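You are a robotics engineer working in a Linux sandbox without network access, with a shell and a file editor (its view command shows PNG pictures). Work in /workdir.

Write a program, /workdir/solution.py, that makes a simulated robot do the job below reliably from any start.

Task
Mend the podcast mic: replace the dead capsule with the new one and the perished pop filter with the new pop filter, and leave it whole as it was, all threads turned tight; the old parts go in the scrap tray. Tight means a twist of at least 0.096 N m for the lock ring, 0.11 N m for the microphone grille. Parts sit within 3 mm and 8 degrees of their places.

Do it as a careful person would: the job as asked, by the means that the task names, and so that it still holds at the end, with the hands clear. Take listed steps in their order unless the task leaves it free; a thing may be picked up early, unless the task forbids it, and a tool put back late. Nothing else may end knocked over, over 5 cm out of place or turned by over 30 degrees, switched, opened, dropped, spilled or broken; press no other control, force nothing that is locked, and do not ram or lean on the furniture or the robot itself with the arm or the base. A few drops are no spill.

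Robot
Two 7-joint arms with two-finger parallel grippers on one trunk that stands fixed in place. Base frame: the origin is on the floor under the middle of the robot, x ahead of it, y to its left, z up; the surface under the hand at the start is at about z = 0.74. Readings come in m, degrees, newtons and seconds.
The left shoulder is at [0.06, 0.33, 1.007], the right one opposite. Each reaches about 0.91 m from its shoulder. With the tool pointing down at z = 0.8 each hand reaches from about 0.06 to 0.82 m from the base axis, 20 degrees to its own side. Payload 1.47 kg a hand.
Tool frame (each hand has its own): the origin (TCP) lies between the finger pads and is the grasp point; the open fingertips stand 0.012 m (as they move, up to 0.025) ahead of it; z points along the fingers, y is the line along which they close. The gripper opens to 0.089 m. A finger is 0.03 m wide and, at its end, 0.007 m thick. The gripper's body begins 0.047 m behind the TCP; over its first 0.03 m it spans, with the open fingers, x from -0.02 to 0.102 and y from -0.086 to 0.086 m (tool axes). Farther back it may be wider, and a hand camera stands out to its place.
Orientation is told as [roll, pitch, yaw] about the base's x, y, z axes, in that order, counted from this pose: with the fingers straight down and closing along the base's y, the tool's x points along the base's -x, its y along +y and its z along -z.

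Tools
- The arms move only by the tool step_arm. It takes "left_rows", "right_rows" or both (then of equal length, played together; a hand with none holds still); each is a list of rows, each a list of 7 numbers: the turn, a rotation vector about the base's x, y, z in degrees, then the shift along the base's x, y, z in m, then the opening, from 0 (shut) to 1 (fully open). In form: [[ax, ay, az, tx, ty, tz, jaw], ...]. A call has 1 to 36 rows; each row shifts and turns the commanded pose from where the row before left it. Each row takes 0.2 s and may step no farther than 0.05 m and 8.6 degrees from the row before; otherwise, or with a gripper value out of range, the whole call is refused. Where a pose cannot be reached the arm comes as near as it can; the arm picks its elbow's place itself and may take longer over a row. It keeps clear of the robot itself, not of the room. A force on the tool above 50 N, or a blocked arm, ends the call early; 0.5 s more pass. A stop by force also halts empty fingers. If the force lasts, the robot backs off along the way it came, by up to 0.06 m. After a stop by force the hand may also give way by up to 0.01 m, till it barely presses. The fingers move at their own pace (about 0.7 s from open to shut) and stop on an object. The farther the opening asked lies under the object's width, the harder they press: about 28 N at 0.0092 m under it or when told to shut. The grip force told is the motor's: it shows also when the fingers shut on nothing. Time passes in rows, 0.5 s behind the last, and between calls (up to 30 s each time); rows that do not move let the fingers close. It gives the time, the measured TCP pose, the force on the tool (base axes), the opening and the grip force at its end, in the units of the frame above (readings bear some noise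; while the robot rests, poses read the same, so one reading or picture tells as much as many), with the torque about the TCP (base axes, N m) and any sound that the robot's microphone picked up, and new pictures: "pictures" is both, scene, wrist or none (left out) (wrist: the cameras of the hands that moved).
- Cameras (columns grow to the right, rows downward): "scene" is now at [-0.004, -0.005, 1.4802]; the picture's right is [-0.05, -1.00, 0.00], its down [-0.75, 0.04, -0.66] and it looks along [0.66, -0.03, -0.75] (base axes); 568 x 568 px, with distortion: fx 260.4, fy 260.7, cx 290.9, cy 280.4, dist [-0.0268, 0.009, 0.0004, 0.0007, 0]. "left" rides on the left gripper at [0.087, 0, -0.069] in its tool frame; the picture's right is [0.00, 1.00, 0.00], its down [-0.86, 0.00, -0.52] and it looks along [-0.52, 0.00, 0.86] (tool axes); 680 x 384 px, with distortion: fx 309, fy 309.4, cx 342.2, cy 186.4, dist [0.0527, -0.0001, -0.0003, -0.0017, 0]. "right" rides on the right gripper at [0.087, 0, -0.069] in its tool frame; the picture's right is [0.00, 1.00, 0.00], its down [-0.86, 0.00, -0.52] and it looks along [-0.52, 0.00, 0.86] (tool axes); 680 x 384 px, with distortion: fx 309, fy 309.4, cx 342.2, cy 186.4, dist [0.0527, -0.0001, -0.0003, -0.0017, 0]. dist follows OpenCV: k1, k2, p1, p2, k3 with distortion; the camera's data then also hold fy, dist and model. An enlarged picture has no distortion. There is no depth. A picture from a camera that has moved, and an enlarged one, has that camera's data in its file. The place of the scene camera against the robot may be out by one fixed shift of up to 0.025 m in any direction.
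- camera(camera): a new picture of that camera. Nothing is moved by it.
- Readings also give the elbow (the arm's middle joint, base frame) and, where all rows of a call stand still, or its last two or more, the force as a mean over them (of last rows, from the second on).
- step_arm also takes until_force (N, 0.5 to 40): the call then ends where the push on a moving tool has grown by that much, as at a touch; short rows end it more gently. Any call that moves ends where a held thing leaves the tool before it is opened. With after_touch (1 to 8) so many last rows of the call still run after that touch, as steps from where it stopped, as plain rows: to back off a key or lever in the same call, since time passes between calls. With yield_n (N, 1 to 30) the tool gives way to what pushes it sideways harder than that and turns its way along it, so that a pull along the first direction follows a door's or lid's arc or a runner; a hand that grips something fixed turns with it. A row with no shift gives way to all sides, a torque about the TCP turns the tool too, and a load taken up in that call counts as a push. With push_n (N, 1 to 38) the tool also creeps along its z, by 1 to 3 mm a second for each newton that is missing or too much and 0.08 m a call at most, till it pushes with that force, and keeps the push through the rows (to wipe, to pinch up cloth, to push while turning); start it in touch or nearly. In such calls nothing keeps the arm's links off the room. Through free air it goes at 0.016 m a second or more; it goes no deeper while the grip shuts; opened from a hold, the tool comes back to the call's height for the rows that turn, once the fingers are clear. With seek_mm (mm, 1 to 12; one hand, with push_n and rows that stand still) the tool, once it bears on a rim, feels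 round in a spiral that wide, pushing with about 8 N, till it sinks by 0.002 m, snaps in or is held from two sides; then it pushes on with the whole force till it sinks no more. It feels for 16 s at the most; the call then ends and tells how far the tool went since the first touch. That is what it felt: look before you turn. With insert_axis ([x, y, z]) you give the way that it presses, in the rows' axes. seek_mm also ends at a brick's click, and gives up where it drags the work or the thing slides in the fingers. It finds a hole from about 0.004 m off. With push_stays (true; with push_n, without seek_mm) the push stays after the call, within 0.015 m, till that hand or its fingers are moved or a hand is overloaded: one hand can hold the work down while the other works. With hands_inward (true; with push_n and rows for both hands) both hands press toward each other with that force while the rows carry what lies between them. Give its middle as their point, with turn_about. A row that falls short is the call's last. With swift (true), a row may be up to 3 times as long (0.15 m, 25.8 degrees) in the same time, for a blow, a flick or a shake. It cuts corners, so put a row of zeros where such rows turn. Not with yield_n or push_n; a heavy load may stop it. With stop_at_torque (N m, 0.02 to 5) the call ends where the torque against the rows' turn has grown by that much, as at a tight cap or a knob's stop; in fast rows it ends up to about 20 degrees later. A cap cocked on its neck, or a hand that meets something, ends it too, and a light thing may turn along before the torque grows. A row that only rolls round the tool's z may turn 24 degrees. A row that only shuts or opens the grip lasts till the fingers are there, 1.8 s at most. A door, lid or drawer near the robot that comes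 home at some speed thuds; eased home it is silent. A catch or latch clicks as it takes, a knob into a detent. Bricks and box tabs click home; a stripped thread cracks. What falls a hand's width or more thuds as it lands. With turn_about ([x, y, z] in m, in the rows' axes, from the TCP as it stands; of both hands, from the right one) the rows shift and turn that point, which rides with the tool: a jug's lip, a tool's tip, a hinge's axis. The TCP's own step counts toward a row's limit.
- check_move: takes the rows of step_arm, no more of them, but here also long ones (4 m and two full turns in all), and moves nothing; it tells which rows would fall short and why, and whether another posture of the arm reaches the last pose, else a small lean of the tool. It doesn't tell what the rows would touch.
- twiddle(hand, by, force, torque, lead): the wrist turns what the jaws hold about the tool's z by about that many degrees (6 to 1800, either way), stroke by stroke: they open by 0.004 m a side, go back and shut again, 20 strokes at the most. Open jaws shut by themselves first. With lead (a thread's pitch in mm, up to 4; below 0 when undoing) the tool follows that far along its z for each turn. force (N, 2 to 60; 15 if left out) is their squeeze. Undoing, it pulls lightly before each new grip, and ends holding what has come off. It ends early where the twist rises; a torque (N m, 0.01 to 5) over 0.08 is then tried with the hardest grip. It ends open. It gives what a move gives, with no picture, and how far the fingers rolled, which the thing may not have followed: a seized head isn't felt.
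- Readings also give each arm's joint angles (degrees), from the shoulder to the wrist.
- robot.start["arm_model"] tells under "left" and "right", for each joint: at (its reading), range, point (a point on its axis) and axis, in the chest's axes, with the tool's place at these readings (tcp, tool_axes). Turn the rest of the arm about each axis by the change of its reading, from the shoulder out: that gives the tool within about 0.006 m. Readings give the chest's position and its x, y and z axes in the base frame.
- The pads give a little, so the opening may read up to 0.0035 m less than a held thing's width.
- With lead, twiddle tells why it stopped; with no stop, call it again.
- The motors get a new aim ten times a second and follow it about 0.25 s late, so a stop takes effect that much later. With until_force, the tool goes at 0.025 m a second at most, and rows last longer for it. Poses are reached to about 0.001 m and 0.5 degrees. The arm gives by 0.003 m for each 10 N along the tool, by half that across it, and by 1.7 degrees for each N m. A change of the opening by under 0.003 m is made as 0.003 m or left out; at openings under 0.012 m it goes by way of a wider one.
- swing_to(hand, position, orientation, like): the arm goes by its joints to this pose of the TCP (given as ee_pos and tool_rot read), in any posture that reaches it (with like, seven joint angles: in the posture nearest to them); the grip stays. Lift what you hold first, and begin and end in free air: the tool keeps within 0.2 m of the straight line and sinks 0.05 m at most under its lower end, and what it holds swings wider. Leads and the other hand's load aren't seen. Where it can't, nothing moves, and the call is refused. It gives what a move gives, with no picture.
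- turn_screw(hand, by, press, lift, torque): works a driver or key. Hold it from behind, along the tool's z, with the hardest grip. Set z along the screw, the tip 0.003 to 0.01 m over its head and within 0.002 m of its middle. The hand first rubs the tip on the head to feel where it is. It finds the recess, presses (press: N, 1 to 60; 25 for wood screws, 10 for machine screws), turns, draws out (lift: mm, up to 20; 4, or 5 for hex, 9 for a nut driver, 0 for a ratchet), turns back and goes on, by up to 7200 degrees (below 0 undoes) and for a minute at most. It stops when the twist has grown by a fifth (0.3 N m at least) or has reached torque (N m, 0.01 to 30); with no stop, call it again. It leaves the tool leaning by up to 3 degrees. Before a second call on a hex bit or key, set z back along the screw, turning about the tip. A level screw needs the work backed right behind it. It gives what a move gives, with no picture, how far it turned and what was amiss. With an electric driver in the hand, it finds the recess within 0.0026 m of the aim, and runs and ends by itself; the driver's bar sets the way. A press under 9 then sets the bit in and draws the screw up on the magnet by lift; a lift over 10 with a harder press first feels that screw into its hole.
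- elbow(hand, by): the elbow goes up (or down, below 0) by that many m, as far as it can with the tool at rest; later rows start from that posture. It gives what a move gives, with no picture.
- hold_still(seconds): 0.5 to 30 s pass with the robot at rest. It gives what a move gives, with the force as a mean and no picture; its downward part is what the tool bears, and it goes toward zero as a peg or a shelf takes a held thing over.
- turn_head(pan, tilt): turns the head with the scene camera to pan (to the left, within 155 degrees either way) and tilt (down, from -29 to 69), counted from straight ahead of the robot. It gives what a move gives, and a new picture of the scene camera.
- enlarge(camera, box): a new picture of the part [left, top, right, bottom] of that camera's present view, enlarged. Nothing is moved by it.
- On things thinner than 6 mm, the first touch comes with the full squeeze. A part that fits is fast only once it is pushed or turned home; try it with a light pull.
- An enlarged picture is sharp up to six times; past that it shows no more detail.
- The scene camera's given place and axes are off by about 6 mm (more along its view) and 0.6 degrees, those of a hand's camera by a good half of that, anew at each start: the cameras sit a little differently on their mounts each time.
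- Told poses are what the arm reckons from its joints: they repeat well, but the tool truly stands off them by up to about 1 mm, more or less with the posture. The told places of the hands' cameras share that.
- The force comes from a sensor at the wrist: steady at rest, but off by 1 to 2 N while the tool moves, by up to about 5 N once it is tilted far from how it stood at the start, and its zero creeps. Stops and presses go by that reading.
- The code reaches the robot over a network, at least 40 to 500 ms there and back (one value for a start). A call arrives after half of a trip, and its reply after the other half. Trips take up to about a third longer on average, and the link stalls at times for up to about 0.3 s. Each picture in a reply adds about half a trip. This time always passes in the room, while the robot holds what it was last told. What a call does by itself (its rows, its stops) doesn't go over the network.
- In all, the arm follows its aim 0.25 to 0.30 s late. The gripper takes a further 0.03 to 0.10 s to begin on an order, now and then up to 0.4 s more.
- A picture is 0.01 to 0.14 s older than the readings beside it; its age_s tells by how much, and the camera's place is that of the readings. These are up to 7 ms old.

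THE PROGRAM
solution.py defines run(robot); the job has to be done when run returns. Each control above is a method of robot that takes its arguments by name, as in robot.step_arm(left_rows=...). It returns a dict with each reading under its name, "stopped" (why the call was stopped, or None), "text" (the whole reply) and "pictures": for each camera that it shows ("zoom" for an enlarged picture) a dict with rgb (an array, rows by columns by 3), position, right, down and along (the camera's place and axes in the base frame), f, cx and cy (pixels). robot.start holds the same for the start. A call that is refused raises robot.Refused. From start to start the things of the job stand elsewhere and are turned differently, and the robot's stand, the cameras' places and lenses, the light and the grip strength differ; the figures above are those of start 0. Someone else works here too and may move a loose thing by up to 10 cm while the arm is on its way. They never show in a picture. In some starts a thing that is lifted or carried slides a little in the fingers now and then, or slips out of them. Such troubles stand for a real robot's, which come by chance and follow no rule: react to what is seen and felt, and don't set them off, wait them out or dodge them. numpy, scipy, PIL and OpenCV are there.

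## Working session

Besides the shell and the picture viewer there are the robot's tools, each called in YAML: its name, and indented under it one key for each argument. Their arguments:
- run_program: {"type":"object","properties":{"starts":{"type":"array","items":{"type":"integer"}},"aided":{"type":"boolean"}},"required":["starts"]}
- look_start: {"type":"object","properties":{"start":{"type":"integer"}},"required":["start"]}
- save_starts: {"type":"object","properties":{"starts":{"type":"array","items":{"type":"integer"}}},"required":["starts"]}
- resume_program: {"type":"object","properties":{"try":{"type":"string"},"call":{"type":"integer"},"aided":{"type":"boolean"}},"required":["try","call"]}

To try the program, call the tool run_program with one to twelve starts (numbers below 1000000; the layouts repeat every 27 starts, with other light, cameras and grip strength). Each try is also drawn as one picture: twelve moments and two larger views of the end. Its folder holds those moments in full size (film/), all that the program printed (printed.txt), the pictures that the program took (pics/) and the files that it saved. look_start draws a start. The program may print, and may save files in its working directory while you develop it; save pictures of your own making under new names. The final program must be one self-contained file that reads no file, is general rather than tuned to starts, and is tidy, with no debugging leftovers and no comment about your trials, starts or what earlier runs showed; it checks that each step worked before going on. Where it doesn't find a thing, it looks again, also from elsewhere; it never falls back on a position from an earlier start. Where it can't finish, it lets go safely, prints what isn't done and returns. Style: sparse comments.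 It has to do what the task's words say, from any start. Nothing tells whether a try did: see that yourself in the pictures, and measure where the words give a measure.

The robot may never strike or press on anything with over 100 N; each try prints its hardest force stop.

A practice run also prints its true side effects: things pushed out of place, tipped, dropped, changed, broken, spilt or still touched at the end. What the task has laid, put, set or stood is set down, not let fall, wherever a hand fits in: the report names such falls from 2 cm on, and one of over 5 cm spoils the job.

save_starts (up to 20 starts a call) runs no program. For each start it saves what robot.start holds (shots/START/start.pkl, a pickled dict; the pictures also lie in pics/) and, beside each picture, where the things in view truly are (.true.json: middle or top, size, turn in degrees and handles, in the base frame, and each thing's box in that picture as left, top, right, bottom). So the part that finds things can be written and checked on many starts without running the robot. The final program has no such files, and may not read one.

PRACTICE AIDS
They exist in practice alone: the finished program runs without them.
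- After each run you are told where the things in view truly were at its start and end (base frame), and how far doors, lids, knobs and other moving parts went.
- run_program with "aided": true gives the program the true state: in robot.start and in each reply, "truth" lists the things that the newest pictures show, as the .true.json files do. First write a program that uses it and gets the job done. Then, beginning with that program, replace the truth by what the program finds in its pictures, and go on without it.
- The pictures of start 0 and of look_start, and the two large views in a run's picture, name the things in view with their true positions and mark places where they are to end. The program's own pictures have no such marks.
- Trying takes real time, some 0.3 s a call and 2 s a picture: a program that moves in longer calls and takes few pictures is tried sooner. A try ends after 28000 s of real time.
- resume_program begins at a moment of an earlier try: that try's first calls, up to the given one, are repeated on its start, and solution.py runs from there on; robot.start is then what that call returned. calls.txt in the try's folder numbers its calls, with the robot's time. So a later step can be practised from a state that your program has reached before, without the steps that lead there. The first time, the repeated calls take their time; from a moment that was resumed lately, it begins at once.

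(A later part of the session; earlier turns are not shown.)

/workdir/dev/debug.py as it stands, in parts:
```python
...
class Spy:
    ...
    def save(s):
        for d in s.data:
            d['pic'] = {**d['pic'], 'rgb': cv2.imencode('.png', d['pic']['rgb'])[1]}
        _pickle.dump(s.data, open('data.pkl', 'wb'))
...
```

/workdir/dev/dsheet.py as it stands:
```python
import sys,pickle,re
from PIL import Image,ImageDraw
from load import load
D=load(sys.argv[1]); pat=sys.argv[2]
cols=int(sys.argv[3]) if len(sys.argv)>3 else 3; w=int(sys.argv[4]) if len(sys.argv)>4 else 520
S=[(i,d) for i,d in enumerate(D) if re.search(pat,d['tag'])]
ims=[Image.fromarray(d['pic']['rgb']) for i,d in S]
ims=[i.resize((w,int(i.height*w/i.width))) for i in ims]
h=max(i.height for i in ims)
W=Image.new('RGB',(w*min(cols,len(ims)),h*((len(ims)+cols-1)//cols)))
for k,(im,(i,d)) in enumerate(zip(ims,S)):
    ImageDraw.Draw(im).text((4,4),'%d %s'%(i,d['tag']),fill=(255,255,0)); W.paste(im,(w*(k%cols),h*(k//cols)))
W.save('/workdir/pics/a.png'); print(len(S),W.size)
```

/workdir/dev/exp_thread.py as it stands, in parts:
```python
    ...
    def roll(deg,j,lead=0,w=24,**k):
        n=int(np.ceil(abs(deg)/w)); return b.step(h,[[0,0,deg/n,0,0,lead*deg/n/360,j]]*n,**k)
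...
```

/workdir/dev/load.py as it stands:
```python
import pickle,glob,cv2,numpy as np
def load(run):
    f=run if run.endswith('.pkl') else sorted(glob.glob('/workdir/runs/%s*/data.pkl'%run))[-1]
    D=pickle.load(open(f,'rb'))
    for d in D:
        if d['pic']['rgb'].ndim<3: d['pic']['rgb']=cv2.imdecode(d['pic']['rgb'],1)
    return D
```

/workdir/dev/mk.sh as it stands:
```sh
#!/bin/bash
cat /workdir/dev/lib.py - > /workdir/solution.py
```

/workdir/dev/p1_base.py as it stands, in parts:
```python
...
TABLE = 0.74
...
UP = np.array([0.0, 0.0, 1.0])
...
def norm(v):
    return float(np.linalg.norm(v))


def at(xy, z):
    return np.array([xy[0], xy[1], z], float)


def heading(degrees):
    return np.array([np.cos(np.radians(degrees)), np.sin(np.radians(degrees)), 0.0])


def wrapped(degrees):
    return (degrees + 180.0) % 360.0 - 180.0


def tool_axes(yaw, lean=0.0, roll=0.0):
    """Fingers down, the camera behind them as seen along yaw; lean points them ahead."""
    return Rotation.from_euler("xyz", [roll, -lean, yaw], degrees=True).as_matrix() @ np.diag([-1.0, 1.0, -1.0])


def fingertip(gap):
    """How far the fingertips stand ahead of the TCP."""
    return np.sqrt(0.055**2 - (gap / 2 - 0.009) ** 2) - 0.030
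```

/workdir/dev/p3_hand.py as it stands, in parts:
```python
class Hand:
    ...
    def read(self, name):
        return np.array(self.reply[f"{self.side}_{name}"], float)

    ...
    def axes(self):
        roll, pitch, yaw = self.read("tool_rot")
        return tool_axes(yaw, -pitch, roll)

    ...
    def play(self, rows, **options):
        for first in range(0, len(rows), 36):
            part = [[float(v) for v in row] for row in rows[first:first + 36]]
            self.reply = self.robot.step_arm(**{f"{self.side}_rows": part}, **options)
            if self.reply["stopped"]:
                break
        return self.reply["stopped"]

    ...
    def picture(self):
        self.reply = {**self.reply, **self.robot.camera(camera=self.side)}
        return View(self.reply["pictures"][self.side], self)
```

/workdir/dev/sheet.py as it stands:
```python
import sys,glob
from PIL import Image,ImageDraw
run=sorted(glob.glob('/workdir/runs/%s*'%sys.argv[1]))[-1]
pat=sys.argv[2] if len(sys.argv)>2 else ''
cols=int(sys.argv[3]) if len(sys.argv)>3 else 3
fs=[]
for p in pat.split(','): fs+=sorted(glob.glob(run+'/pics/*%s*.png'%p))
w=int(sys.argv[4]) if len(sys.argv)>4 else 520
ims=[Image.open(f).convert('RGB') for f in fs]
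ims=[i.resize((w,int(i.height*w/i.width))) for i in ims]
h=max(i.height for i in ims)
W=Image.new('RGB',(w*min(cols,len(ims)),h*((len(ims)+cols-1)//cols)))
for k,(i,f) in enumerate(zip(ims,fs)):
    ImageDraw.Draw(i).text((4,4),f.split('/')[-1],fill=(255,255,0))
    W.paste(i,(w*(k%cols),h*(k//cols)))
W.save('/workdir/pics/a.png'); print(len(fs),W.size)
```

```bash
cd /workdir; cut -c1-230 runs/024_start7/log.txt | sed 's/step_arm//; s/ F\[.*gap/ gap/; s/@.*//'
```

```text
0 0.0 start R -> p[0.4047,-0.2247,1.1001] r[0.0,0.0,0.0] gap0.0888 g0.1 j[78,-35,-43,116,-23,91,-140] pic0 pic1 pic2 
1 7.9  R n36 turn[0.0,0.0,-279.1] shift[145.3,187.7,-130.1] jaw0.0888 -> p[0.5521,-0.0357,0.97] r[0.2,0.0,80.9] gap0.0888 g0.1 j[64,25,-42,90,18,72,119] 
2 11.3  R n13 turn[0.0,0.0,305.0] shift[0.0,0.0,0.8] jaw0.0888 -> p[0.5517,-0.0356,0.9714] r[0.0,-0.3,26.1] gap0.0888 g0.0 j[29,20,2,91,-1,69,-175] 
3 12.3  R n1 turn[0.0,0.0,0.0] shift[0.0,0.0,0.0] jaw0.0888 -> p[0.5518,-0.0356,0.9714] r[0.0,-0.2,25.7] gap0.0888 g0.0 j[29,20,2,91,-1,69,-174] 
4 13.7  R n1 turn[0.0,0.0,0.0] shift[0.0,0.0,0.0] jaw0.0570 -> p[0.5518,-0.0356,0.9714] r[0.0,-0.2,26.2] gap0.0568 g0.1 j[29,20,2,91,-1,69,-175] 
5 17.1  R n13 turn[0.0,0.0,-305.0] shift[0.0,0.0,0.0] jaw0.0570 -> p[0.5514,-0.0345,0.9712] r[0.1,0.1,80.7] gap0.0568 g0.0 j[64,25,-42,90,17,72,119] 
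6 18.0  R n1 turn[0.0,0.0,0.0] shift[0.0,0.0,0.0] jaw0.0570 -> p[0.5516,-0.035,0.9716] r[0.0,0.1,81.0] gap0.0568 g0.1 j[64,25,-42,90,17,72,119] 
7 19.2  R n1 turn[0.0,0.0,0.0] shift[0.0,0.0,0.0] jaw0.0390 -> p[0.5516,-0.035,0.9715] r[0.0,0.1,81.0] gap0.0388 g0.1 j[64,25,-42,90,17,72,119] 
8 22.6  R n13 turn[0.0,0.0,305.0] shift[0.0,0.0,0.8] jaw0.0390 -> p[0.552,-0.0358,0.9728] r[0.1,0.0,26.1] gap0.0388 g0.0 j[32,20,-1,90,0,70,-176] 
9 23.6  R n1 turn[0.0,0.0,0.0] shift[0.0,0.0,0.0] jaw0.0390 -> p[0.5515,-0.0354,0.973] r[0.1,0.0,25.9] gap0.0388 g0.1 j[32,20,-1,90,0,70,-175] 
10 24.8  R n1 turn[0.0,0.0,0.0] shift[0.0,0.0,0.0] jaw0.0570 -> p[0.5515,-0.0354,0.9729] r[0.1,0.0,25.9] gap0.0568 g0.0 j[32,20,-1,90,0,70,-175] 
11 28.1  R n13 turn[0.0,0.0,-305.0] shift[0.0,0.0,0.0] jaw0.0570 -> p[0.5517,-0.0356,0.973] r[-0.2,-0.2,80.7] gap0.0568 g0.1 j[66,25,-43,90,18,72,119] 
12 29.1  R n1 turn[0.0,0.0,0.0] shift[0.0,0.0,0.0] jaw0.0570 -> p[0.5514,-0.0354,0.973] r[-0.2,-0.2,81.0] gap0.0568 g0.0 j[65,25,-43,90,18,72,118] 
13 30.3  R n1 turn[0.0,0.0,0.0] shift[0.0,0.0,0.0] jaw0.0390 -> p[0.5514,-0.0354,0.973] r[-0.2,-0.2,81.0] gap0.0388 g0.0 j[65,25,-43,90,18,72,118] 
14 36.3  R n26 turn[0.0,0.0,305.0] shift[0.0,0.0,0.0] jaw0.0390 -> p[0.5516,-0.0359,0.9728] r[0.1,-0.1,26.3] gap0.0388 g0.3 j[30,20,1,90,0,70,-175] 
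15 37.2  R n1 turn[0.0,0.0,0.0] shift[0.0,0.0,0.0] jaw0.0390 -> p[0.5515,-0.0358,0.9729] r[0.1,-0.1,26.1] gap0.0388 g0.2 j[30,20,1,90,0,70,-175] 
16 43.4  R n26 turn[0.0,0.0,-305.0] shift[0.0,0.0,0.0] jaw0.0390 -> p[0.5514,-0.0355,0.9731] r[-0.2,-0.2,81.1] gap0.0388 g0.0 j[64,24,-41,90,17,71,119] 
17 44.4  R n1 turn[0.0,0.0,0.0] shift[0.0,0.0,0.0] jaw0.0390 -> p[0.5511,-0.0354,0.9732] r[-0.2,-0.2,81.3] gap0.0388 g0.1 j[64,24,-41,90,17,71,119] 
18 48.1  R n15 turn[0.0,0.0,305.0] shift[0.0,0.0,0.0] jaw0.0390 -> p[0.5515,-0.0357,0.9726] r[0.1,-0.2,26.2] gap0.0388 g0.1 j[31,20,0,91,0,70,-175] 
19 51.9  R n15 turn[0.0,0.0,-305.0] shift[0.0,0.0,0.0] jaw0.0390 -> p[0.5512,-0.0354,0.9728] r[-0.1,-0.1,81.0] gap0.0388 g0.1 j[65,25,-42,90,17,72,119] 
20 53.6  R n4 turn[0.0,0.0,76.0] shift[0.0,0.0,0.0] jaw0.0390 -> p[0.5514,-0.0357,0.9726] r[0.1,0.0,157.2] gap0.0388 g0.1 j[54,22,-29,90,11,71,47] 
21 55.2  R n4 turn[0.0,0.0,76.0] shift[0.0,0.0,0.0] jaw0.0390 -> p[0.5522,-0.0354,0.9732] r[0.2,0.1,-127.0] gap0.0388 g0.0 j[47,21,-19,90,7,70,-26] 
22 56.8  R n4 turn[0.0,0.0,76.0] shift[0.0,0.0,0.0] jaw0.0390 -> p[0.5513,-0.0356,0.9734] r[0.2,-0.1,-50.8] gap0.0388 g0.0 j[37,20,-7,91,2,70,-100] 
23 58.4  R n4 turn[0.0,0.0,76.0] shift[0.0,0.0,0.0] jaw0.0390 -> p[0.5516,-0.0361,0.9729] r[0.1,-0.1,25.2] gap0.0388 g0.0 j[30,20,1,90,0,70,-174] 
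24 60.0  R n4 turn[0.0,0.0,-76.0] shift[0.0,0.0,0.0] jaw0.0390 -> p[0.5519,-0.0361,0.9729] r[0.1,0.0,-51.2] gap0.0388 g0.1 j[39,20,-10,90,4,70,-100] 
25 61.5  R n4 turn[0.0,0.0,-76.0] shift[0.0,0.0,0.0] jaw0.0390 -> p[0.5517,-0.0358,0.9736] r[0.1,0.1,-127.0] gap0.0388 g0.1 j[46,20,-18,90,6,70,-26] 
26 63.1  R n4 turn[0.0,0.0,-76.0] shift[0.0,0.0,0.0] jaw0.0390 -> p[0.5512,-0.0356,0.9731] r[0.0,0.0,157.0] gap0.0388 g0.0 j[55,22,-29,90,11,71,47] 
27 64.8  R n4 turn[0.0,0.0,-76.0] shift[0.0,0.0,0.0] jaw0.0390 -> p[0.5512,-0.0353,0.9729] r[-0.1,-0.1,81.0] gap0.0388 g0.0 j[64,25,-41,90,17,72,119] 
28 66.0  R n2 turn[0.0,0.0,0.0] shift[0.3,0.0,0.0] jaw0.0390 -> p[0.5523,-0.0353,0.9735] r[-0.1,-0.1,80.9] gap0.0388 g0.1 j[64,25,-41,90,17,72,119] 
29 67.2  R n2 turn[0.0,0.0,0.0] shift[0.3,0.0,0.0] jaw0.0390 -> p[0.5523,-0.0353,0.9736] r[-0.1,-0.1,80.9] gap0.0388 g0.1 j[64,25,-41,90,17,72,119] 
30 68.3  R n2 turn[0.0,0.0,0.0] shift[0.3,0.0,0.0] jaw0.0390 -> p[0.5523,-0.0353,0.9736] r[-0.1,-0.1,80.9] gap0.0388 g0.1 j[64,25,-41,90,17,72,119] 
31 69.5  R n2 turn[0.0,0.0,0.0] shift[0.3,0.0,0.0] jaw0.0390 -> p[0.5523,-0.0353,0.9736] r[-0.1,-0.1,80.9] gap0.0388 g0.1 j[64,25,-41,90,17,72,119] 
32 70.7  R n2 turn[0.0,0.0,0.0] shift[0.3,0.0,0.0] jaw0.0390 -> p[0.5531,-0.0354,0.9735] r[-0.1,-0.1,80.9] gap0.0388 g0.1 j[64,25,-41,90,17,72,119] 
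33 71.8  R n2 turn[0.0,0.0,0.0] shift[0.3,0.0,0.0] jaw0.0390 -> p[0.5531,-0.0355,0.9735] r[-0.1,-0.1,80.9] gap0.0388 g0.0 j[64,25,-41,90,17,72,119] 
34 73.0  R n2 turn[0.0,0.0,0.0] shift[0.0,0.7,0.0] jaw0.0390 -> p[0.5531,-0.0347,0.9732] r[-0.1,-0.1,80.9] gap0.0388 g0.2 j[64,25,-41,89,17,72,119] 
35 74.2  R n2 turn[0.0,0.0,0.0] shift[0.0,0.7,0.0] jaw0.0390 -> p[0.5531,-0.0348,0.9733] r[-0.1,-0.1,80.9] gap0.0388 g0.1 j[64,25,-41,89,17,72,119] 
36 75.3  R n2 turn[0.0,0.0,0.0] shift[0.0,0.7,0.0] jaw0.0390 -> p[0.5533,-0.0336,0.9734] r[-0.1,-0.1,80.9] gap0.0388 g0.1 j[64,25,-41,89,17,72,119] 
37 76.5  R n2 turn[0.0,0.0,0.0] shift[0.0,0.7,0.0] jaw0.0390 -> p[0.5534,-0.0323,0.973] r[-0.1,-0.1,80.9] gap0.0388 g0.0 j[64,25,-41,89,17,72,119] 
38 77.7  R n2 turn[0.0,0.0,0.0] shift[0.0,0.7,0.0] jaw0.0390 -> p[0.5534,-0.0324,0.973] r[-0.1,-0.1,80.9] gap0.0388 g0.2 j[64,25,-41,89,17,72,119] 
39 78.9  R n2 turn[0.0,0.0,0.0] shift[0.0,0.7,0.0] jaw0.0390 -> p[0.5535,-0.0315,0.9733] r[-0.1,-0.1,80.9] gap0.0388 g0.0 j[64,26,-41,89,17,72,119] 
40 79.8  R n1 turn[0.0,0.0,0.0] shift[0.0,0.0,10.0] jaw0.0390 -> p[0.5532,-0.0318,0.9832] r[-0.1,-0.1,80.9] gap0.0388 g0.0 j[64,25,-41,88,17,73,120] 
41 80.8  R n1 turn[0.0,0.0,0.0] shift[0.0,0.0,-10.0] jaw0.0390 -> p[0.5537,-0.0317,0.9728] r[-0.1,-0.1,80.9] gap0.0388 g0.0 j[64,26,-41,89,17,72,119] 
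42 81.8  R n1 turn[0.0,0.0,0.0] shift[0.0,0.0,10.0] jaw0.0390 -> p[0.5533,-0.0317,0.983] r[-0.1,-0.1,80.9] gap0.0388 g0.0 j[64,25,-41,88,17,73,120] 
43 82.8  R n1 turn[0.0,0.0,0.0] shift[0.0,0.0,-10.0] jaw0.0390 -> p[0.5532,-0.0314,0.9727] r[-0.1,-0.1,80.9] gap0.0388 g0.0 j[64,25,-41,89,17,72,119] 
44 83.7  R n1 turn[0.0,0.0,0.0] shift[0.0,0.0,10.0] jaw0.0390 -> p[0.553,-0.0317,0.9824] r[-0.1,-0.1,80.9] gap0.0388 g0.0 j[63,25,-41,88,17,73,120] 
45 84.7  R n1 turn[0.0,0.0,0.0] shift[0.0,0.0,-10.0] jaw0.0390 -> p[0.5534,-0.0315,0.9728] r[0.0,-0.1,80.9] gap0.0388 g0.0 j[63,25,-40,89,17,72,119] 
46 85.7  R n1 turn[0.0,0.0,0.0] shift[0.0,0.0,10.0] jaw0.0390 -> p[0.5533,-0.0317,0.9827] r[-0.1,-0.1,80.9] gap0.0388 g0.1 j[63,25,-40,88,17,73,120] 
47 86.7  R n1 turn[0.0,0.0,0.0] shift[0.0,0.0,-10.0] jaw0.0390 -> p[0.5535,-0.0311,0.9733] r[-0.1,-0.1,80.9] gap0.0388 g0.2 j[63,25,-40,89,17,72,120] 
```

```bash
cd /workdir
python3 - <<'EOF'
import pickle,sys
sys.path.insert(0,'dev')
from load import load
for s in range(0,20):
    S=pickle.load(open(f'shots/{s}/start.pkl','rb'))
    print(s,[(k,p.get('model'),round(p['f']),round(p['cx']),round(p['cy']),p['rgb'].shape[:2],round(float(p['dist'][0]),2)) for k,p in S['pictures'].items() if k!='scene'], S['chest position'] if 'chest position' in S else '')
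D=load('022_start7')
for i in (5,6,12,30): print({k:(v if k!='rgb' else v.shape) for k,v in D[i]['pic'].items()},D[i]['pos'],D[i]['rot'])
EOF
python3 dev/sheet.py 021 zoom 5 360; ls runs/01[4-9]*/pics | grep -c zoom.png
```

```text
0 [('right', 'radial', 309, 342, 186, (384, 680), 0.05), ('left', 'radial', 309, 342, 186, (384, 680), 0.05)] [-0.0, -0.0001, 1.007]
1 [('right', 'radial', 309, 342, 186, (384, 680), 0.05), ('left', 'radial', 309, 342, 186, (384, 680), 0.05)] [0.0002, -0.0001, 1.0069]
2 [('right', 'radial', 309, 342, 186, (384, 680), 0.05), ('left', 'radial', 309, 342, 186, (384, 680), 0.05)] [0.0001, 0.0001, 1.007]
3 [('right', 'radial', 309, 342, 186, (384, 680), 0.05), ('left', 'radial', 309, 342, 186, (384, 680), 0.05)] [0.0001, -0.0, 1.0069]
4 [('right', 'radial', 309, 342, 186, (384, 680), 0.05), ('left', 'radial', 309, 342, 186, (384, 680), 0.05)] [0.0, 0.0001, 1.0069]
5 [('right', 'radial', 309, 342, 186, (384, 680), 0.05), ('left', 'radial', 309, 342, 186, (384, 680), 0.05)] [-0.0001, 0.0, 1.007]
6 [('right', 'radial', 309, 342, 186, (384, 680), 0.05), ('left', 'radial', 309, 342, 186, (384, 680), 0.05)] [-0.0002, 0.0001, 1.007]
7 [('right', 'radial', 309, 342, 186, (384, 680), 0.05), ('left', 'radial', 309, 342, 186, (384, 680), 0.05)] [-0.0001, -0.0001, 1.0072]
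8 [('right', 'radial', 309, 342, 186, (384, 680), 0.05), ('left', 'radial', 309, 342, 186, (384, 680), 0.05)] [-0.0, -0.0001, 1.0072]
9 [('right', 'radial', 309, 342, 186, (384, 680), 0.05), ('left', 'radial', 309, 342, 186, (384, 680), 0.05)] [-0.0001, -0.0, 1.0072]
10 [('right', 'radial', 309, 342, 186, (384, 680), 0.05), ('left', 'radial', 309, 342, 186, (384, 680), 0.05)] [-0.0002, -0.0001, 1.007]
11 [('right', 'radial', 309, 342, 186, (384, 680), 0.05), ('left', 'radial', 309, 342, 186, (384, 680), 0.05)] [-0.0001, -0.0001, 1.0071]
12 [('right', 'radial', 309, 342, 186, (384, 680), 0.05), ('left', 'radial', 309, 342, 186, (384, 680), 0.05)] [0.0, -0.0002, 1.0067]
13 [('right', 'radial', 309, 342, 186, (384, 680), 0.05), ('left', 'radial', 309, 342, 186, (384, 680), 0.05)] [-0.0001, 0.0001, 1.007]
14 [('right', 'radial', 309, 342, 186, (384, 680), 0.05), ('left', 'radial', 309, 342, 186, (384, 680), 0.05)] [0.0002, -0.0, 1.007]
15 [('right', 'radial', 309, 342, 186, (384, 680), 0.05), ('left', 'radial', 309, 342, 186, (384, 680), 0.05)] [0.0001, -0.0001, 1.007]
16 [('right', 'radial', 309, 342, 186, (384, 680), 0.05), ('left', 'radial', 309, 342, 186, (384, 680), 0.05)] [0.0001, 0.0, 1.007]
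17 [('right', 'radial', 309, 342, 186, (384, 680), 0.05), ('left', 'radial', 309, 342, 186, (384, 680), 0.05)] [0.0001, -0.0, 1.0071]
18 [('right', 'radial', 309, 342, 186, (384, 680), 0.05), ('left', 'radial', 309, 342, 186, (384, 680), 0.05)] [-0.0, -0.0001, 1.0069]
19 [('right', 'radial', 309, 342, 186, (384, 680), 0.05), ('left', 'radial', 309, 342, 186, (384, 680), 0.05)] [0.0001, -0.0, 1.0071]
{'position': array([ 0.4724, -0.0745,  1.0259]), 'right': array([-0.4397,  0.8982, -0.0027]), 'down': array([0.7685, 0.3778, 0.5164]), 'along': array([ 0.4649,  0.225 , -0.8563]), 'f': 309.0, 'cx': 342.2, 'cy': 186.4, 'fy': 309.4, 'dist': array([ 0.0527, -0.0001, -0.0003, -0.0017,  0.    ]), 'model': 'radial', 'age_s': 0.094, 'rgb': (384, 680, 3)} [ 0.5494 -0.0356  0.9555] [-0.1  0.1 26. ]
{'position': array([ 0.4724, -0.0747,  1.026 ]), 'right': array([-0.4394,  0.8983, -0.0027]), 'down': array([0.7685, 0.3775, 0.5166]), 'along': array([ 0.4651,  0.225 , -0.8562]), 'f': 481.3, 'cx': 339.1, 'cy': 284.5, 'age_s': 0.109, 'rgb': (385, 680, 3)} [ 0.5494 -0.0356  0.9555] [-0.1  0.1 26. ]
{'position': array([ 0.4726, -0.0754,  1.0159]), 'right': array([-0.4375,  0.8992, -0.0048]), 'down': array([0.7692, 0.377 , 0.516 ]), 'along': array([ 0.4658,  0.222 , -0.8566]), 'f': 725.2, 'cx': 333.9, 'cy': 238.4, 'age_s': 0.103, 'rgb': (385, 680, 3)} [ 0.5495 -0.0365  0.9454] [-0.2  0.  26.1]
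{'position': array([ 0.4729, -0.0786,  0.9634]), 'right': array([-0.4387,  0.8987, -0.0009]), 'down': array([0.768 , 0.3755, 0.5188]), 'along': array([ 0.4665,  0.2269, -0.8549]), 'f': 525.2, 'cx': 335.2, 'cy': 76.8, 'age_s': 0.116, 'rgb': (385, 680, 3)} [ 0.5498 -0.0399  0.8929] [ 0.  -0.1 25.9]
4 (1440, 203)
9
```

```bash
cd /workdir; cat > dev/p2_vision.py <<'EOF'


class Shape:
    """A round body, given by its cross-section: (radius, height) in mm, anticlockwise."""

    CELL = 0.00025

    def __init__(self, *corners, blur=0.0002):
        self.corners = np.array(corners, float) / 1000
        self.radius, self.height = self.corners.max(0)
        self.blur = blur
        sides = np.roll(self.corners, -1, 0) - self.corners
        self.normals = sides[:, ::-1] * [1, -1] / np.linalg.norm(sides, axis=1, keepdims=True)
        section = np.zeros((int(self.height / self.CELL) + 4, int(self.radius / self.CELL) + 4), np.uint8)
        cv2.fillPoly(section, [np.round(self.corners / self.CELL).astype(np.int32) + [0, 1]], 1)
        self.section = cv2.erode(section, np.ones((3, 3), np.uint8)) > 0

    def holds(self, points):
        """Which points, given in the body's own axes, lie inside it."""
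        rows, columns = self.section.shape
        r = np.round(np.hypot(points[..., 0], points[..., 1]) / self.CELL).astype(int)
        z = np.round(points[..., 2] / self.CELL).astype(int) + 1
        return self.section[np.clip(z, 0, rows - 1), np.minimum(r, columns - 1)]

    def edges(self, eye, spacing):
        """Points and tangents of the rims and outlines that face the eye."""
        points, tangents = [], []
        distance, facing = np.hypot(*eye[:2]), np.arctan2(eye[1], eye[0])
        for i, (r, z) in enumerate(self.corners):
            before, after = self.normals[i - 1], self.normals[i]
            r2, z2 = self.corners[(i + 1) % len(self.corners)]
            if r > 0:
                angles = np.arange(0, 2 * np.pi, spacing / r)
                seen = [n[0] * (distance * np.cos(angles - facing) - r) + n[1] * (eye[2] - z) > 0
                        for n in (before, after)]
                angles = angles[seen[0] | seen[1] if before @ after < 0.6 else seen[0] ^ seen[1]]
                points += [(r * np.cos(a), r * np.sin(a), z) for a in angles]
                tangents += [(-np.sin(a), np.cos(a), 0) for a in angles]
            grazing = (r - after[1] * (eye[2] - z) / after[0]) / distance if after[0] > 0.05 else 2
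            if abs(grazing) < 1 and r + r2 > 0:
                count = int(np.hypot(r2 - r, z2 - z) / spacing + 0.5)
                for a in facing + np.arccos(grazing) * np.array([1, -1]):
                    first, last = at(r * heading(np.degrees(a)), z), at(r2 * heading(np.degrees(a)), z2)
                    points += [first + (k + 0.5) / count * (last - first) for k in range(count)]
                    tangents += [(last - first) / norm(last - first)] * count
        return np.array(points), np.array(tangents)


@dataclass
class Body:
    """A shape at a place: the middle of its underside and the direction of its axis."""
    shape: Shape
    foot: np.ndarray
    axis: np.ndarray = None

    def __post_init__(self):
        self.axis = UP if self.axis is None else self.axis / norm(self.axis)
        across = np.cross(self.axis, [0.6, 0.8, 0.0] if abs(self.axis[2]) > 0.3 else UP)
        across /= norm(across)
        self.axes = np.column_stack([across, np.cross(self.axis, across), self.axis])

    @property
    def middle(self):
        return self.foot + self.axis * self.shape.height / 2

    def holds(self, points):
        return self.shape.holds((points - self.foot) @ self.axes)


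class View:
    """A hand camera's picture, freed of distortion, with the camera's corrected place."""

    def __init__(self, picture, tcp, tool, gap, correction):
        self.tcp, self.tool, self.gap = tcp, tool, gap
        self.focal = np.array([picture["f"], picture.get("fy", picture["f"])])
        self.centre = np.array([picture["cx"], picture["cy"]])
        self.told_eye = np.array(picture["position"], float)
        self.told_axes = np.column_stack([picture["right"], picture["down"], picture["along"]])
        self.rgb = np.ascontiguousarray(picture["rgb"])
        if picture.get("dist") is not None:
            lens = np.array([[self.focal[0], 0, self.centre[0]], [0, self.focal[1], self.centre[1]], [0, 0, 1]])
            maps = cv2.initUndistortRectifyMap(lens, np.array(picture["dist"], float), None, lens,
                                               self.rgb.shape[1::-1], cv2.CV_32FC1)
            self.rgb = cv2.remap(self.rgb, *maps, cv2.INTER_LINEAR, borderMode=cv2.BORDER_REPLICATE)
        self.log = np.log(self.rgb.astype(np.float32) + 12)
        self.slopes = {}
        self.correct(correction)

    def correct(self, correction):
        self.eye = self.told_eye + self.tool @ correction[:3]
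        self.axes = Rotation.from_rotvec(self.tool @ correction[3:]).as_matrix() @ self.told_axes

    def project(self, points):
        local = (points - self.eye) @ self.axes
        return local[..., :2] / np.maximum(local[..., 2:], 1e-3) * self.focal + self.centre

    def scale(self, point):
        """Pixels per metre at a point."""
        return self.focal[0] / max((point - self.eye) @ self.axes[:, 2], 1e-3)

    def on_level(self, pixels, z):
        flat = (np.asarray(pixels, float) - self.centre) / self.focal
        rays = np.concatenate([flat, np.ones_like(flat[..., :1])], -1) @ self.axes.T
        return self.eye + rays * (z - self.eye[2]) / np.minimum(rays[..., 2:], -1e-3)

    def inside(self, pixels, margin=3):
        return np.all((pixels >= margin) & (pixels < np.array(self.rgb.shape[1::-1]) - margin), -1)

    def in_fingers(self, points):
        x, y, z = np.moveaxis((points - self.tcp) @ self.tool, -1, 0)
        behind_tip = fingertip(self.gap) + 0.001 - z
        outside = np.abs(y) - self.gap / 2
        return ((behind_tip > 0) & (np.abs(x) < 0.0165 + 0.03 * (behind_tip > 0.055))
                & (outside > -0.0006) & (outside < 0.009 + 0.45 * behind_tip))

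    def clear(self, points, bodies):
        """Which points are hidden neither by the bodies nor by the fingers."""
        rays = self.eye - points
        lengths = np.linalg.norm(rays, axis=1, keepdims=True)
        steps = np.r_[np.arange(0.0005, 0.02, 0.0007), np.arange(0.02, lengths.max() - 0.05, 0.0025)]
        way = points[:, None] + (rays / lengths)[:, None] * steps[:, None]
        hidden = self.in_fingers(way)
        for body in bodies:
            hidden |= body.holds(way)
        return ~hidden.any(1) & self.inside(self.project(points))

    def edges(self, body, others=()):
        """The body's visible edge points, and their normals in the picture."""
        points, tangents = body.shape.edges((self.eye - body.foot) @ body.axes, body.shape.radius / 14)
        points, tangents = body.foot + points @ body.axes.T, tangents @ body.axes.T
        seen = self.clear(points, [body, *others])
        along = self.project(points[seen] + tangents[seen] * 1e-4) - self.project(points[seen])
        return points[seen], along[:, ::-1] * [1, -1] / (np.linalg.norm(along, axis=1, keepdims=True) + 1e-12)

    def slope(self, body):
        """The picture's colour gradients, at the sharpness that suits the body."""
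        sigma = round(max(1.0, body.shape.blur * self.scale(body.middle)), 1)
        if sigma not in self.slopes:
            brightness = self.log.mean(2, keepdims=True)
            layers = [0.7 * brightness, 1.5 * (self.log - brightness)]
            if body.shape.blur > 0.0005:
                layers.append(3 * np.abs(brightness - cv2.GaussianBlur(brightness, (0, 0), sigma)[..., None]))
            smooth = cv2.GaussianBlur(np.concatenate(layers, 2), (0, 0), sigma)
            down, right = np.gradient(smooth * 2.5 * sigma, axis=(0, 1))
            self.slopes[sigma] = np.dstack([(right * right).sum(2), 2 * (right * down).sum(2), (down * down).sum(2)])
        return self.slopes[sigma]

    def contrast(self, body, pixels, normals):
        """How strong an edge with these normals is at these pixels (edge points by places)."""
        found = cv2.remap(self.slope(body), *np.moveaxis(pixels.astype(np.float32), -1, 0), cv2.INTER_LINEAR)
        nx, ny = normals.T[..., None]
        return np.sqrt(np.maximum(found[..., 0] * nx * nx + found[..., 1] * nx * ny + found[..., 2] * ny * ny, 0))

    def match(self, body, others, reach):
        """For each edge point, the nearest clear edge of the picture across it."""
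        points, normals = self.edges(body, others)
        if len(points) < 12:
            return points[:0], normals[:0], np.zeros(0), np.zeros(0)
        scale = self.scale(body.middle)
        count = int(max(reach * scale, 2.5) * 2) + 1
        offsets = np.arange(-count, count + 1) / 2
        pixels = self.project(points)
        strength = self.contrast(body, pixels[:, None] + normals[:, None] * offsets[:, None], normals)
        left, middle, right = strength[:, :-2], strength[:, 1:-1], strength[:, 2:]
        nearness = np.exp(-2 * (offsets[1:-1] / offsets[-1]) ** 2)
        peaks = np.sqrt(middle) * nearness * ((middle > left) & (middle >= right))
        best = np.arange(len(points)), peaks.argmax(1)
        bend = np.minimum(left[best] - 2 * middle[best] + right[best], -1e-6)
        offset = offsets[1:-1][best[1]] + np.clip((left[best] - right[best]) / bend / 4, -0.25, 0.25)
        weight = np.clip((middle[best] - 0.02) / 0.1, 0, 1) * (peaks[best] > 0)
        return points, normals, (pixels * normals).sum(1) + offset, weight

    def misfit(self, points, normals, target):
        """Distances from the matched edges, in metres at the points."""
        depth = (points - self.eye) @ self.axes[:, 2]
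        return ((self.project(points) * normals).sum(1) - target) * depth / self.focal[0]

    def search(self, body, ways, reach, others=()):
        """Shift the body along the ways to where its edges fall best on the picture's."""
        points, normals = self.edges(body, others)
        if len(points) < 12:
            return body
        steps = np.linspace(-reach, reach, 2 * int(reach / max(0.0005, body.shape.blur)) + 1)
        shifts = np.stack(np.meshgrid(*[steps] * len(ways)), -1).reshape(-1, len(ways)) @ np.array(ways)
        strength = self.contrast(body, self.project(points[:, None] + shifts), normals)
        score = np.minimum(strength, 0.15).mean(0)
        return Body(body.shape, body.foot + shifts[score.argmax()], body.axis)

    def fit(self, body, ways=(), tilts=(), others=()):
        """Refine a body's place along the ways and about the tilt axes; gives it and the share of edges found."""
        ways, tilts = np.reshape(ways, (-1, 3)), np.reshape(tilts, (-1, 3))
        for reach in (0.002, 0.0012, 0.0007):
            points, normals, target, weight = self.match(body, others, max(reach, 1.5 * body.shape.blur))
            if weight.sum() < 8:
                return body, 0.0

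            def moved(p, what):
                turn = Rotation.from_rotvec(p[len(ways):] @ tilts / body.shape.radius / 1000)
                return body.middle + turn.apply(what - body.middle) + p[:len(ways)] @ ways / 1000

            def residuals(p):
                return np.r_[self.misfit(moved(p, points), normals, target) * weight * 1000, 0.03 * p]

            p = least_squares(residuals, np.zeros(len(ways) + len(tilts)), loss="cauchy", f_scale=reach * 300).x
            near = np.abs(self.misfit(moved(p, points), normals, target)) < max(0.0005, body.shape.blur)
            foot = moved(p, body.foot)
            body = Body(body.shape, foot, moved(p, body.foot + body.axis) - foot)
        return body, float(np.mean(near * np.minimum(2 * weight, 1)))
EOF
cat > dev/shapes.py <<'EOF'


STAND = Shape((0, 0), (66, 0), (66, 4), (0, 12))
NECK = Shape((0, 0), (14, 0), (14, 50), (22.5, 70), (22.5, 86), (0, 86))
FOAM = Shape((0, 0), (28.3, 0), (28.3, 38), (26.5, 46), (21, 52.5), (12, 56), (0, 57))
GRILLE = Shape((0, 0), (23.5, 0), (23.5, 9), (22.6, 9.1), (22.6, 50), (20.5, 58), (15.5, 63.5), (8, 66.5), (0, 67), blur=0.001)
FILTER = Shape((0, 0), (18, 0), (18, 18), (0, 18))
LOCK = Shape((14.5, 0), (17.4, 0), (17.4, 21), (11.3, 21), (11.3, 18), (14.5, 18))
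DAMPER = Shape((11, 0), (14, 0), (14, 9), (11, 9))
CAP = Shape((0, 0), (13.5, 0), (13.5, 10), (0, 10))
CAPSULE = Shape((0, 0), (10.5, 0), (10.5, 14), (14, 14), (14, 17), (10.5, 17), (10.5, 38), (0, 38))
EOF
cat > dev/off.py <<'EOF'
"""offline helpers"""
import sys,os,json,glob; sys.path.insert(0,'/workdir/dev')
from load import load
from PIL import Image
for f in ('p1_base','p2_vision','shapes'):
    if os.path.exists(f'/workdir/dev/{f}.py'): exec(compile(open(f'/workdir/dev/{f}.py').read(),f,'exec'))
np.set_printoptions(precision=2,suppress=True,linewidth=170)
def view(d,c=np.zeros(6)):
    r=d['rot']; return View(d['pic'],d['pos'],tool_axes(r[2],-r[1],r[0]),d['gap'],c)
def draw(v,bodies,others=(),gain=1.6,up=1,crop=None,text=''):
    im=np.clip(v.rgb*gain,0,255).astype(np.uint8)
    if up!=1: im=cv2.resize(im,None,fx=up,fy=up,interpolation=cv2.INTER_CUBIC)
    for b in bodies:
        P,N=v.edges(b,[o for o in list(bodies)+list(others) if o is not b])
        for u in v.project(P): cv2.circle(im,tuple(((u+.5)*up*8-4).round().astype(int)),8,(255,0,255),-1,cv2.LINE_AA,3)
    if crop is not None:
        c=(v.project(bodies[0].middle)*up).astype(int); h=int(crop*v.scale(bodies[0].middle)*up)
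        im=cv2.resize(cv2.getRectSubPix(im,(2*h,2*h),(float(c[0]),float(c[1]))),(440,440),interpolation=cv2.INTER_AREA)
    cv2.putText(im,text,(3,14),0,0.45,(255,255,0),1)
    return im
def sheet(ims,cols=3,name='a',w=None):
    if w: ims=[cv2.resize(i,(w,int(i.shape[0]*w/i.shape[1])),interpolation=cv2.INTER_AREA) for i in ims]
    h=max(i.shape[0] for i in ims); w=max(i.shape[1] for i in ims)
    W=np.zeros((h*((len(ims)+cols-1)//cols),w*min(cols,len(ims)),3),np.uint8)
    for k,i in enumerate(ims): W[h*(k//cols):h*(k//cols)+i.shape[0],w*(k%cols):w*(k%cols)+i.shape[1]]=i
    Image.fromarray(W).save(f'/workdir/pics/{name}.png')
XY=np.eye(3)[:2]
EOF
cat > /tmp/t1.py <<'EOF'
exec(open('/workdir/dev/off.py').read())
import time
ims=[]
for s in (1,5,7):
    D=load(f'022_start{s}'); m=np.array(D[0]['all']['podcast mic']['centre'][:2])
    for i in (6,8,10):
        t=time.time(); v=view(D[i]); f=Body(FOAM,at(m,0.846)); b=Body(STAND,at(m,TABLE)); n=Body(NECK,at(m,TABLE))
        f=v.search(f,XY,0.012); f,q=v.fit(f,XY); b=v.search(b,XY,0.012,[f,n]); b,q2=v.fit(b,XY,others=[f,n])
        print(s,i,(f.foot-at(m,0))[:2]*1000@v.tool[:2,:2],round(q,2),(b.foot-at(m,0))[:2]*1000@v.tool[:2,:2],round(q2,2),round(time.time()-t,2))
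        if i==6: ims.append(draw(v,[f,b],[n],up=2)[:, 380:980])
sheet(ims)
EOF
python3 /tmp/t1.py
```

```text
1 6 [-3.36  0.99] 0.62 [-3.99  1.55] 0.61 0.22
1 8 [-4.52  2.89] 0.6 [-4.83  1.9 ] 0.72 0.19
1 10 [-3.91  0.44] 0.51 [-3.81  0.03] 0.66 0.21
5 6 [-0.21  1.35] 0.93 [-0.97  0.6 ] 0.88 0.19
5 8 [-0.16  1.48] 0.91 [-1.09  1.05] 0.86 0.16
5 10 [-0.56  1.51] 0.99 [-1.87  0.78] 0.87 0.18
7 6 [5.47 1.18] 0.47 [6.2  2.17] 0.56 0.17
7 8 [5.98 4.2 ] 0.44 [4.86 4.81] 0.56 0.16
7 10 [7.34 5.5 ] 0.41 [7.33 5.51] 0.51 0.19
```

View /workdir/pics/a.png

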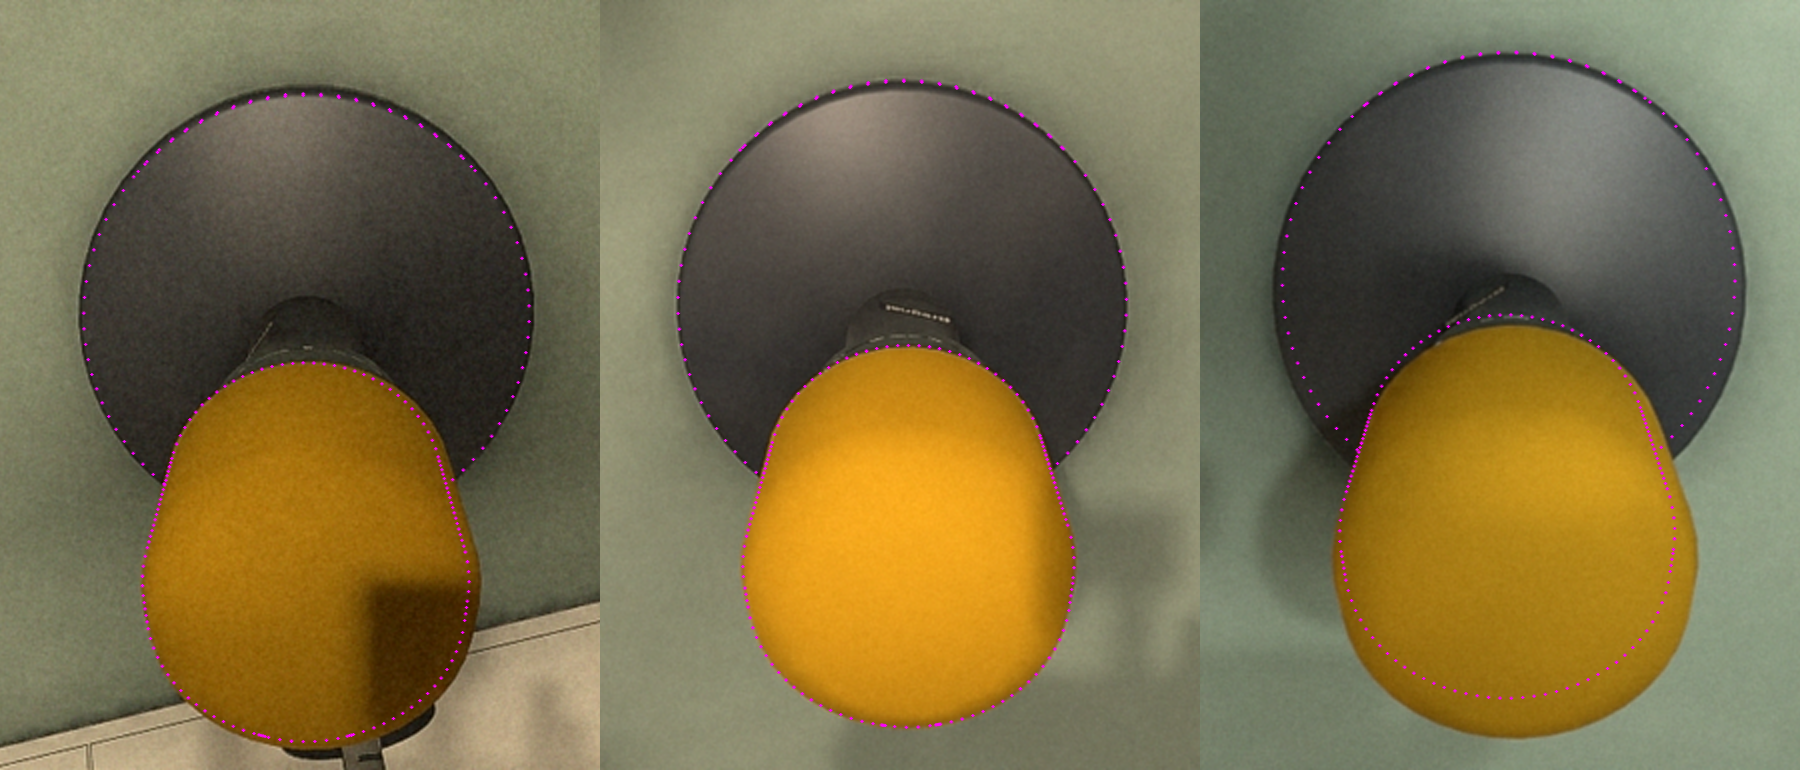

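```bash
cd /workdir; python3 - <<'EOF'
s=open('dev/p2_vision.py').read()
old=s[s.index("    def slope(self, body):"):s.index("    def match(self")]
new='''    def slope(self, sigma, meshed):
        """The picture's colour gradients at one sharpness; for meshed things also those of its grain."""
        if (sigma, meshed) not in self.slopes:
            brightness = self.log.mean(2, keepdims=True)
            layers = [0.7 * brightness, 1.5 * (self.log - brightness)]
            if meshed:
                layers.append(3 * np.abs(brightness - cv2.GaussianBlur(brightness, (0, 0), sigma)[..., None]))
            smooth = cv2.GaussianBlur(np.concatenate(layers, 2), (0, 0), sigma)
            down, right = np.gradient(smooth * 2.5 * sigma, axis=(0, 1))
            products = [right * right, 2 * right * down, down * down]
            self.slopes[sigma, meshed] = np.dstack([p.sum(2) for p in products])
        return self.slopes[sigma, meshed]

    def contrast(self, body, pixels, normals, blur=0.0):
        """How strong an edge with these normals is at these pixels (edge points by places)."""
        sigma = max(1.0, round(2 * max(blur, body.shape.blur) * self.scale(body.middle)) / 2)
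        slope = self.slope(sigma, body.shape.blur > 0.0005)
        found = cv2.remap(slope, *np.moveaxis(pixels.astype(np.float32), -1, 0), cv2.INTER_LINEAR)
        nx, ny = normals.T[..., None]
        return np.sqrt(np.maximum(found[..., 0] * nx * nx + found[..., 1] * nx * ny + found[..., 2] * ny * ny, 0))

'''
s=s.replace(old,new)
old=s[s.index("    def search(self"):s.index("    def fit(self")]
new='''    def search(self, body, ways, reach, others=()):
        """Shift the body along the ways to where its edges fall best on the picture's."""
        points, normals = self.edges(body, others)
        if len(points) < 12:
            return body
        count = int(min(reach / 0.0005, 10 if len(ways) > 2 else 25))
        steps = np.linspace(-reach, reach, 2 * count + 1)
        shifts = np.stack(np.meshgrid(*[steps] * len(ways)), -1).reshape(-1, len(ways)) @ np.array(ways)
        strength = self.contrast(body, self.project(points[:, None] + shifts), normals, 0.35 * reach / count)
        score = np.minimum(strength, 0.25).mean(0)
        return Body(body.shape, body.foot + shifts[score.argmax()], body.axis)

'''
s=s.replace(old,new)
s+='''

def calibrate(views, stack, xy, correction):
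    """The camera's mounting error and the mic's axis, from views of the stack (shapes and their heights)."""
    def bodies(place):
        return [Body(shape, at(place, z)) for shape, z in stack]

    for reach in (0.003, 0.002, 0.001, 0.0007):
        matches = []
        for view in views:
            view.correct(correction)
            shown = bodies(xy)
            matches += [(view, *view.match(b, [o for o in shown if o is not b], reach)) for b in shown if b.shape is not NECK]

        def residuals(p):
            found = [p[2:5] / 100, p[5:] / 100]
            for view, points, normals, target, weight in matches:
                view.correct(p[2:] / 1000)
                found.append(view.misfit(points + at(p[:2] / 1000, 0), normals, target) * weight * 1000)
            return np.concatenate(found)

        p = least_squares(residuals, np.r_[0, 0, correction * 1000], loss="cauchy", f_scale=reach * 300).x / 1000
        xy, correction = xy + p[:2], p[2:]
    return xy, correction, float(np.mean(np.abs(residuals(p * 1000)) < 0.5))
'''
open('dev/p2_vision.py','w').write(s)
EOF
cat >> dev/off.py <<'EOF'
def rough(views,m):
    A=[];b=[]
    for v in views:
        v.correct(np.zeros(6)); f=v.search(Body(FOAM,at(m,0.846)),np.eye(3),0.02); f,q=v.fit(f,np.eye(3))
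        A.append(np.hstack([np.eye(3)[:,:2],-v.tool])); b.append(f.foot-UP*0.846)
    p=np.linalg.lstsq(np.vstack(A),np.concatenate(b),rcond=None)[0]
    return p[:2],np.r_[p[2:],0,0,0]
def stats(v,b,others=()):
    P,N,T,W=v.match(b,others,0.0015); e=v.misfit(P,N,T)*1000
    L=(P-b.foot)@b.axes; out=np.sign(((v.project(P+0.001*(L*[1,1,0]/np.hypot(L[:,0],L[:,1])[:,None])@b.axes.T)-v.project(P))*N).sum(1))
    eye=(v.eye-b.foot)@b.axes; ang=np.abs(wrapped(np.degrees(np.arctan2(L[:,1],L[:,0])-np.arctan2(eye[1],eye[0]))))
    return np.c_[np.hypot(L[:,0],L[:,1])*1000,L[:,2]*1000,ang,-e*out,W]
def table(S,shape):
    S=np.vstack(S); used=np.zeros(len(S),bool)
    for r,z in shape.corners*1000:
        k=(abs(S[:,0]-r)<0.02)&(abs(S[:,1]-z)<0.02); used|=k
        if k.any(): print('  r%.1f z%.1f'%(r,z),' '.join('%3d:%5.2f(%d w%.1f)'%(a,np.median(S[j,3]),j.sum(),S[j,4].mean()) for a in range(0,180,30) for j in [k&(S[:,2]>=a)&(S[:,2]<a+30.01)] if j.any()))
    k=~used
    if k.any(): print('  sides',' '.join('z%d:%5.2f(%d w%.1f)'%(a,np.median(S[j,3]),j.sum(),S[j,4].mean()) for a in range(0,70,8) for j in [k&(S[:,1]>=a)&(S[:,1]<a+8)] if j.any()))
EOF
cat > /tmp/t1.py <<'EOF'
exec(open('/workdir/dev/off.py').read())
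import time
ims=[];SF=[];SB=[]
for s in (1,5,7):
    D=load(f'022_start{s}'); m=np.array(D[0]['all']['podcast mic']['centre'][:2]); t=time.time()
    V=[view(D[i]) for i in (6,8,10)]
    xy,c=rough(V,m); print(s,'rough',(xy-m)*1000,c*1000)
    xy,c,q=calibrate(V,[(STAND,TABLE),(NECK,TABLE),(FOAM,0.846)],xy,c); print('  fine',(xy-m)*1000,c*1000,q,time.time()-t)
    for v in V+[view(D[12],c)]:
        f=Body(FOAM,at(xy,0.846)); b=Body(STAND,at(xy,TABLE)); n=Body(NECK,at(xy,TABLE))
        f2,q=v.fit(f,XY); b2,q2=v.fit(b,XY,others=[f,n]); SF.append(stats(v,f)); SB.append(stats(v,b,[f,n]))
        print('    ',(f2.foot-f.foot)[:2]*1000,round(q,2),(b2.foot-b.foot)[:2]*1000,round(q2,2))
    ims.append(draw(V[1],[f,b],[n],up=2)[:, 380:980])
sheet(ims); table(SF,FOAM); table(SB,STAND)
EOF
python3 /tmp/t1.py
```

```text
1 rough [-0.45  0.56] [ 1.76 -1.4   4.19  0.    0.    0.  ]
  fine [-0.31  0.47] [ 0.99 -0.38  4.11  0.36  4.01 11.52] 0.8925979680696662 1.3082094192504883
     [0.08 0.09] 0.94 [-0.13 -0.25] 0.97
     [0.04 0.01] 0.89 [-0.28  0.2 ] 0.88
     [0.03 0.04] 0.96 [-0.04 -0.17] 0.9
     [ 0.29 -0.13] 0.94 [ 0.72 -0.78] 0.89
5 rough [-0.3   0.03] [ 0.35 -1.35 -0.    0.    0.    0.  ]
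  fine [-0.26 -0.02] [-1.62 -2.25 -0.3  -4.5  10.21 -2.13] 0.9351432880844646 1.104691982269287
     [0.07 0.07] 0.99 [-0.09 -0.03] 1.0
     [ 0.08 -0.09] 0.9 [-0.04 -0.01] 0.93
     [-0.05  0.02] 0.99 [-0.32  0.23] 0.94
     [ 0.13 -0.08] 0.9 [ 0.35 -0.37] 1.0
7 rough [ 1.15 -1.3 ] [-8.5  -4.1  13.19  0.    0.    0.  ]
  fine [ 1.31 -1.33] [-10.6   -6.05  12.56   0.18  12.11 -26.26] 0.9477611940298507 1.0455505847930908
     [-0.02  0.  ] 0.94 [-0.05 -0.01] 1.0
     [ 0.07 -0.08] 0.88 [ 0.07 -0.01] 0.99
     [0.01 0.02] 0.97 [-0.04  0.08] 0.96
     [0.24 0.01] 0.91 [0.42 0.27] 1.0
  r28.3 z0.0   0:-0.53(174 w1.0)  30:-0.22(180 w1.0)  60: 0.14(56 w1.0)
  r28.3 z38.0  60:-0.04(117 w1.0)  90: 0.02(7 w1.0)
  r26.5 z46.0  60:-0.38(1 w1.0)  90:-0.29(158 w1.0) 120:-0.04(162 w1.0) 150:-0.04(91 w1.0)
  r21.0 z52.5 150:-0.05(33 w1.0)
  sides z0: 0.22(96 w1.0) z8: 0.17(96 w1.0) z16: 0.05(96 w1.0) z24:-0.01(96 w1.0) z32:-0.03(96 w1.0) z40:-0.09(86 w1.0) z48: 0.01(42 w1.0)
  r66.0 z0.0   0:-0.04(130 w1.0)  30: 0.02(33 w1.0)
  r66.0 z4.0   0: 0.17(130 w1.0)  30: 0.04(136 w1.0)  60: 0.12(160 w1.0)  90: 0.20(173 w1.0) 120: 0.19(91 w1.0)
  sides z0: 0.02(18 w0.9)
```

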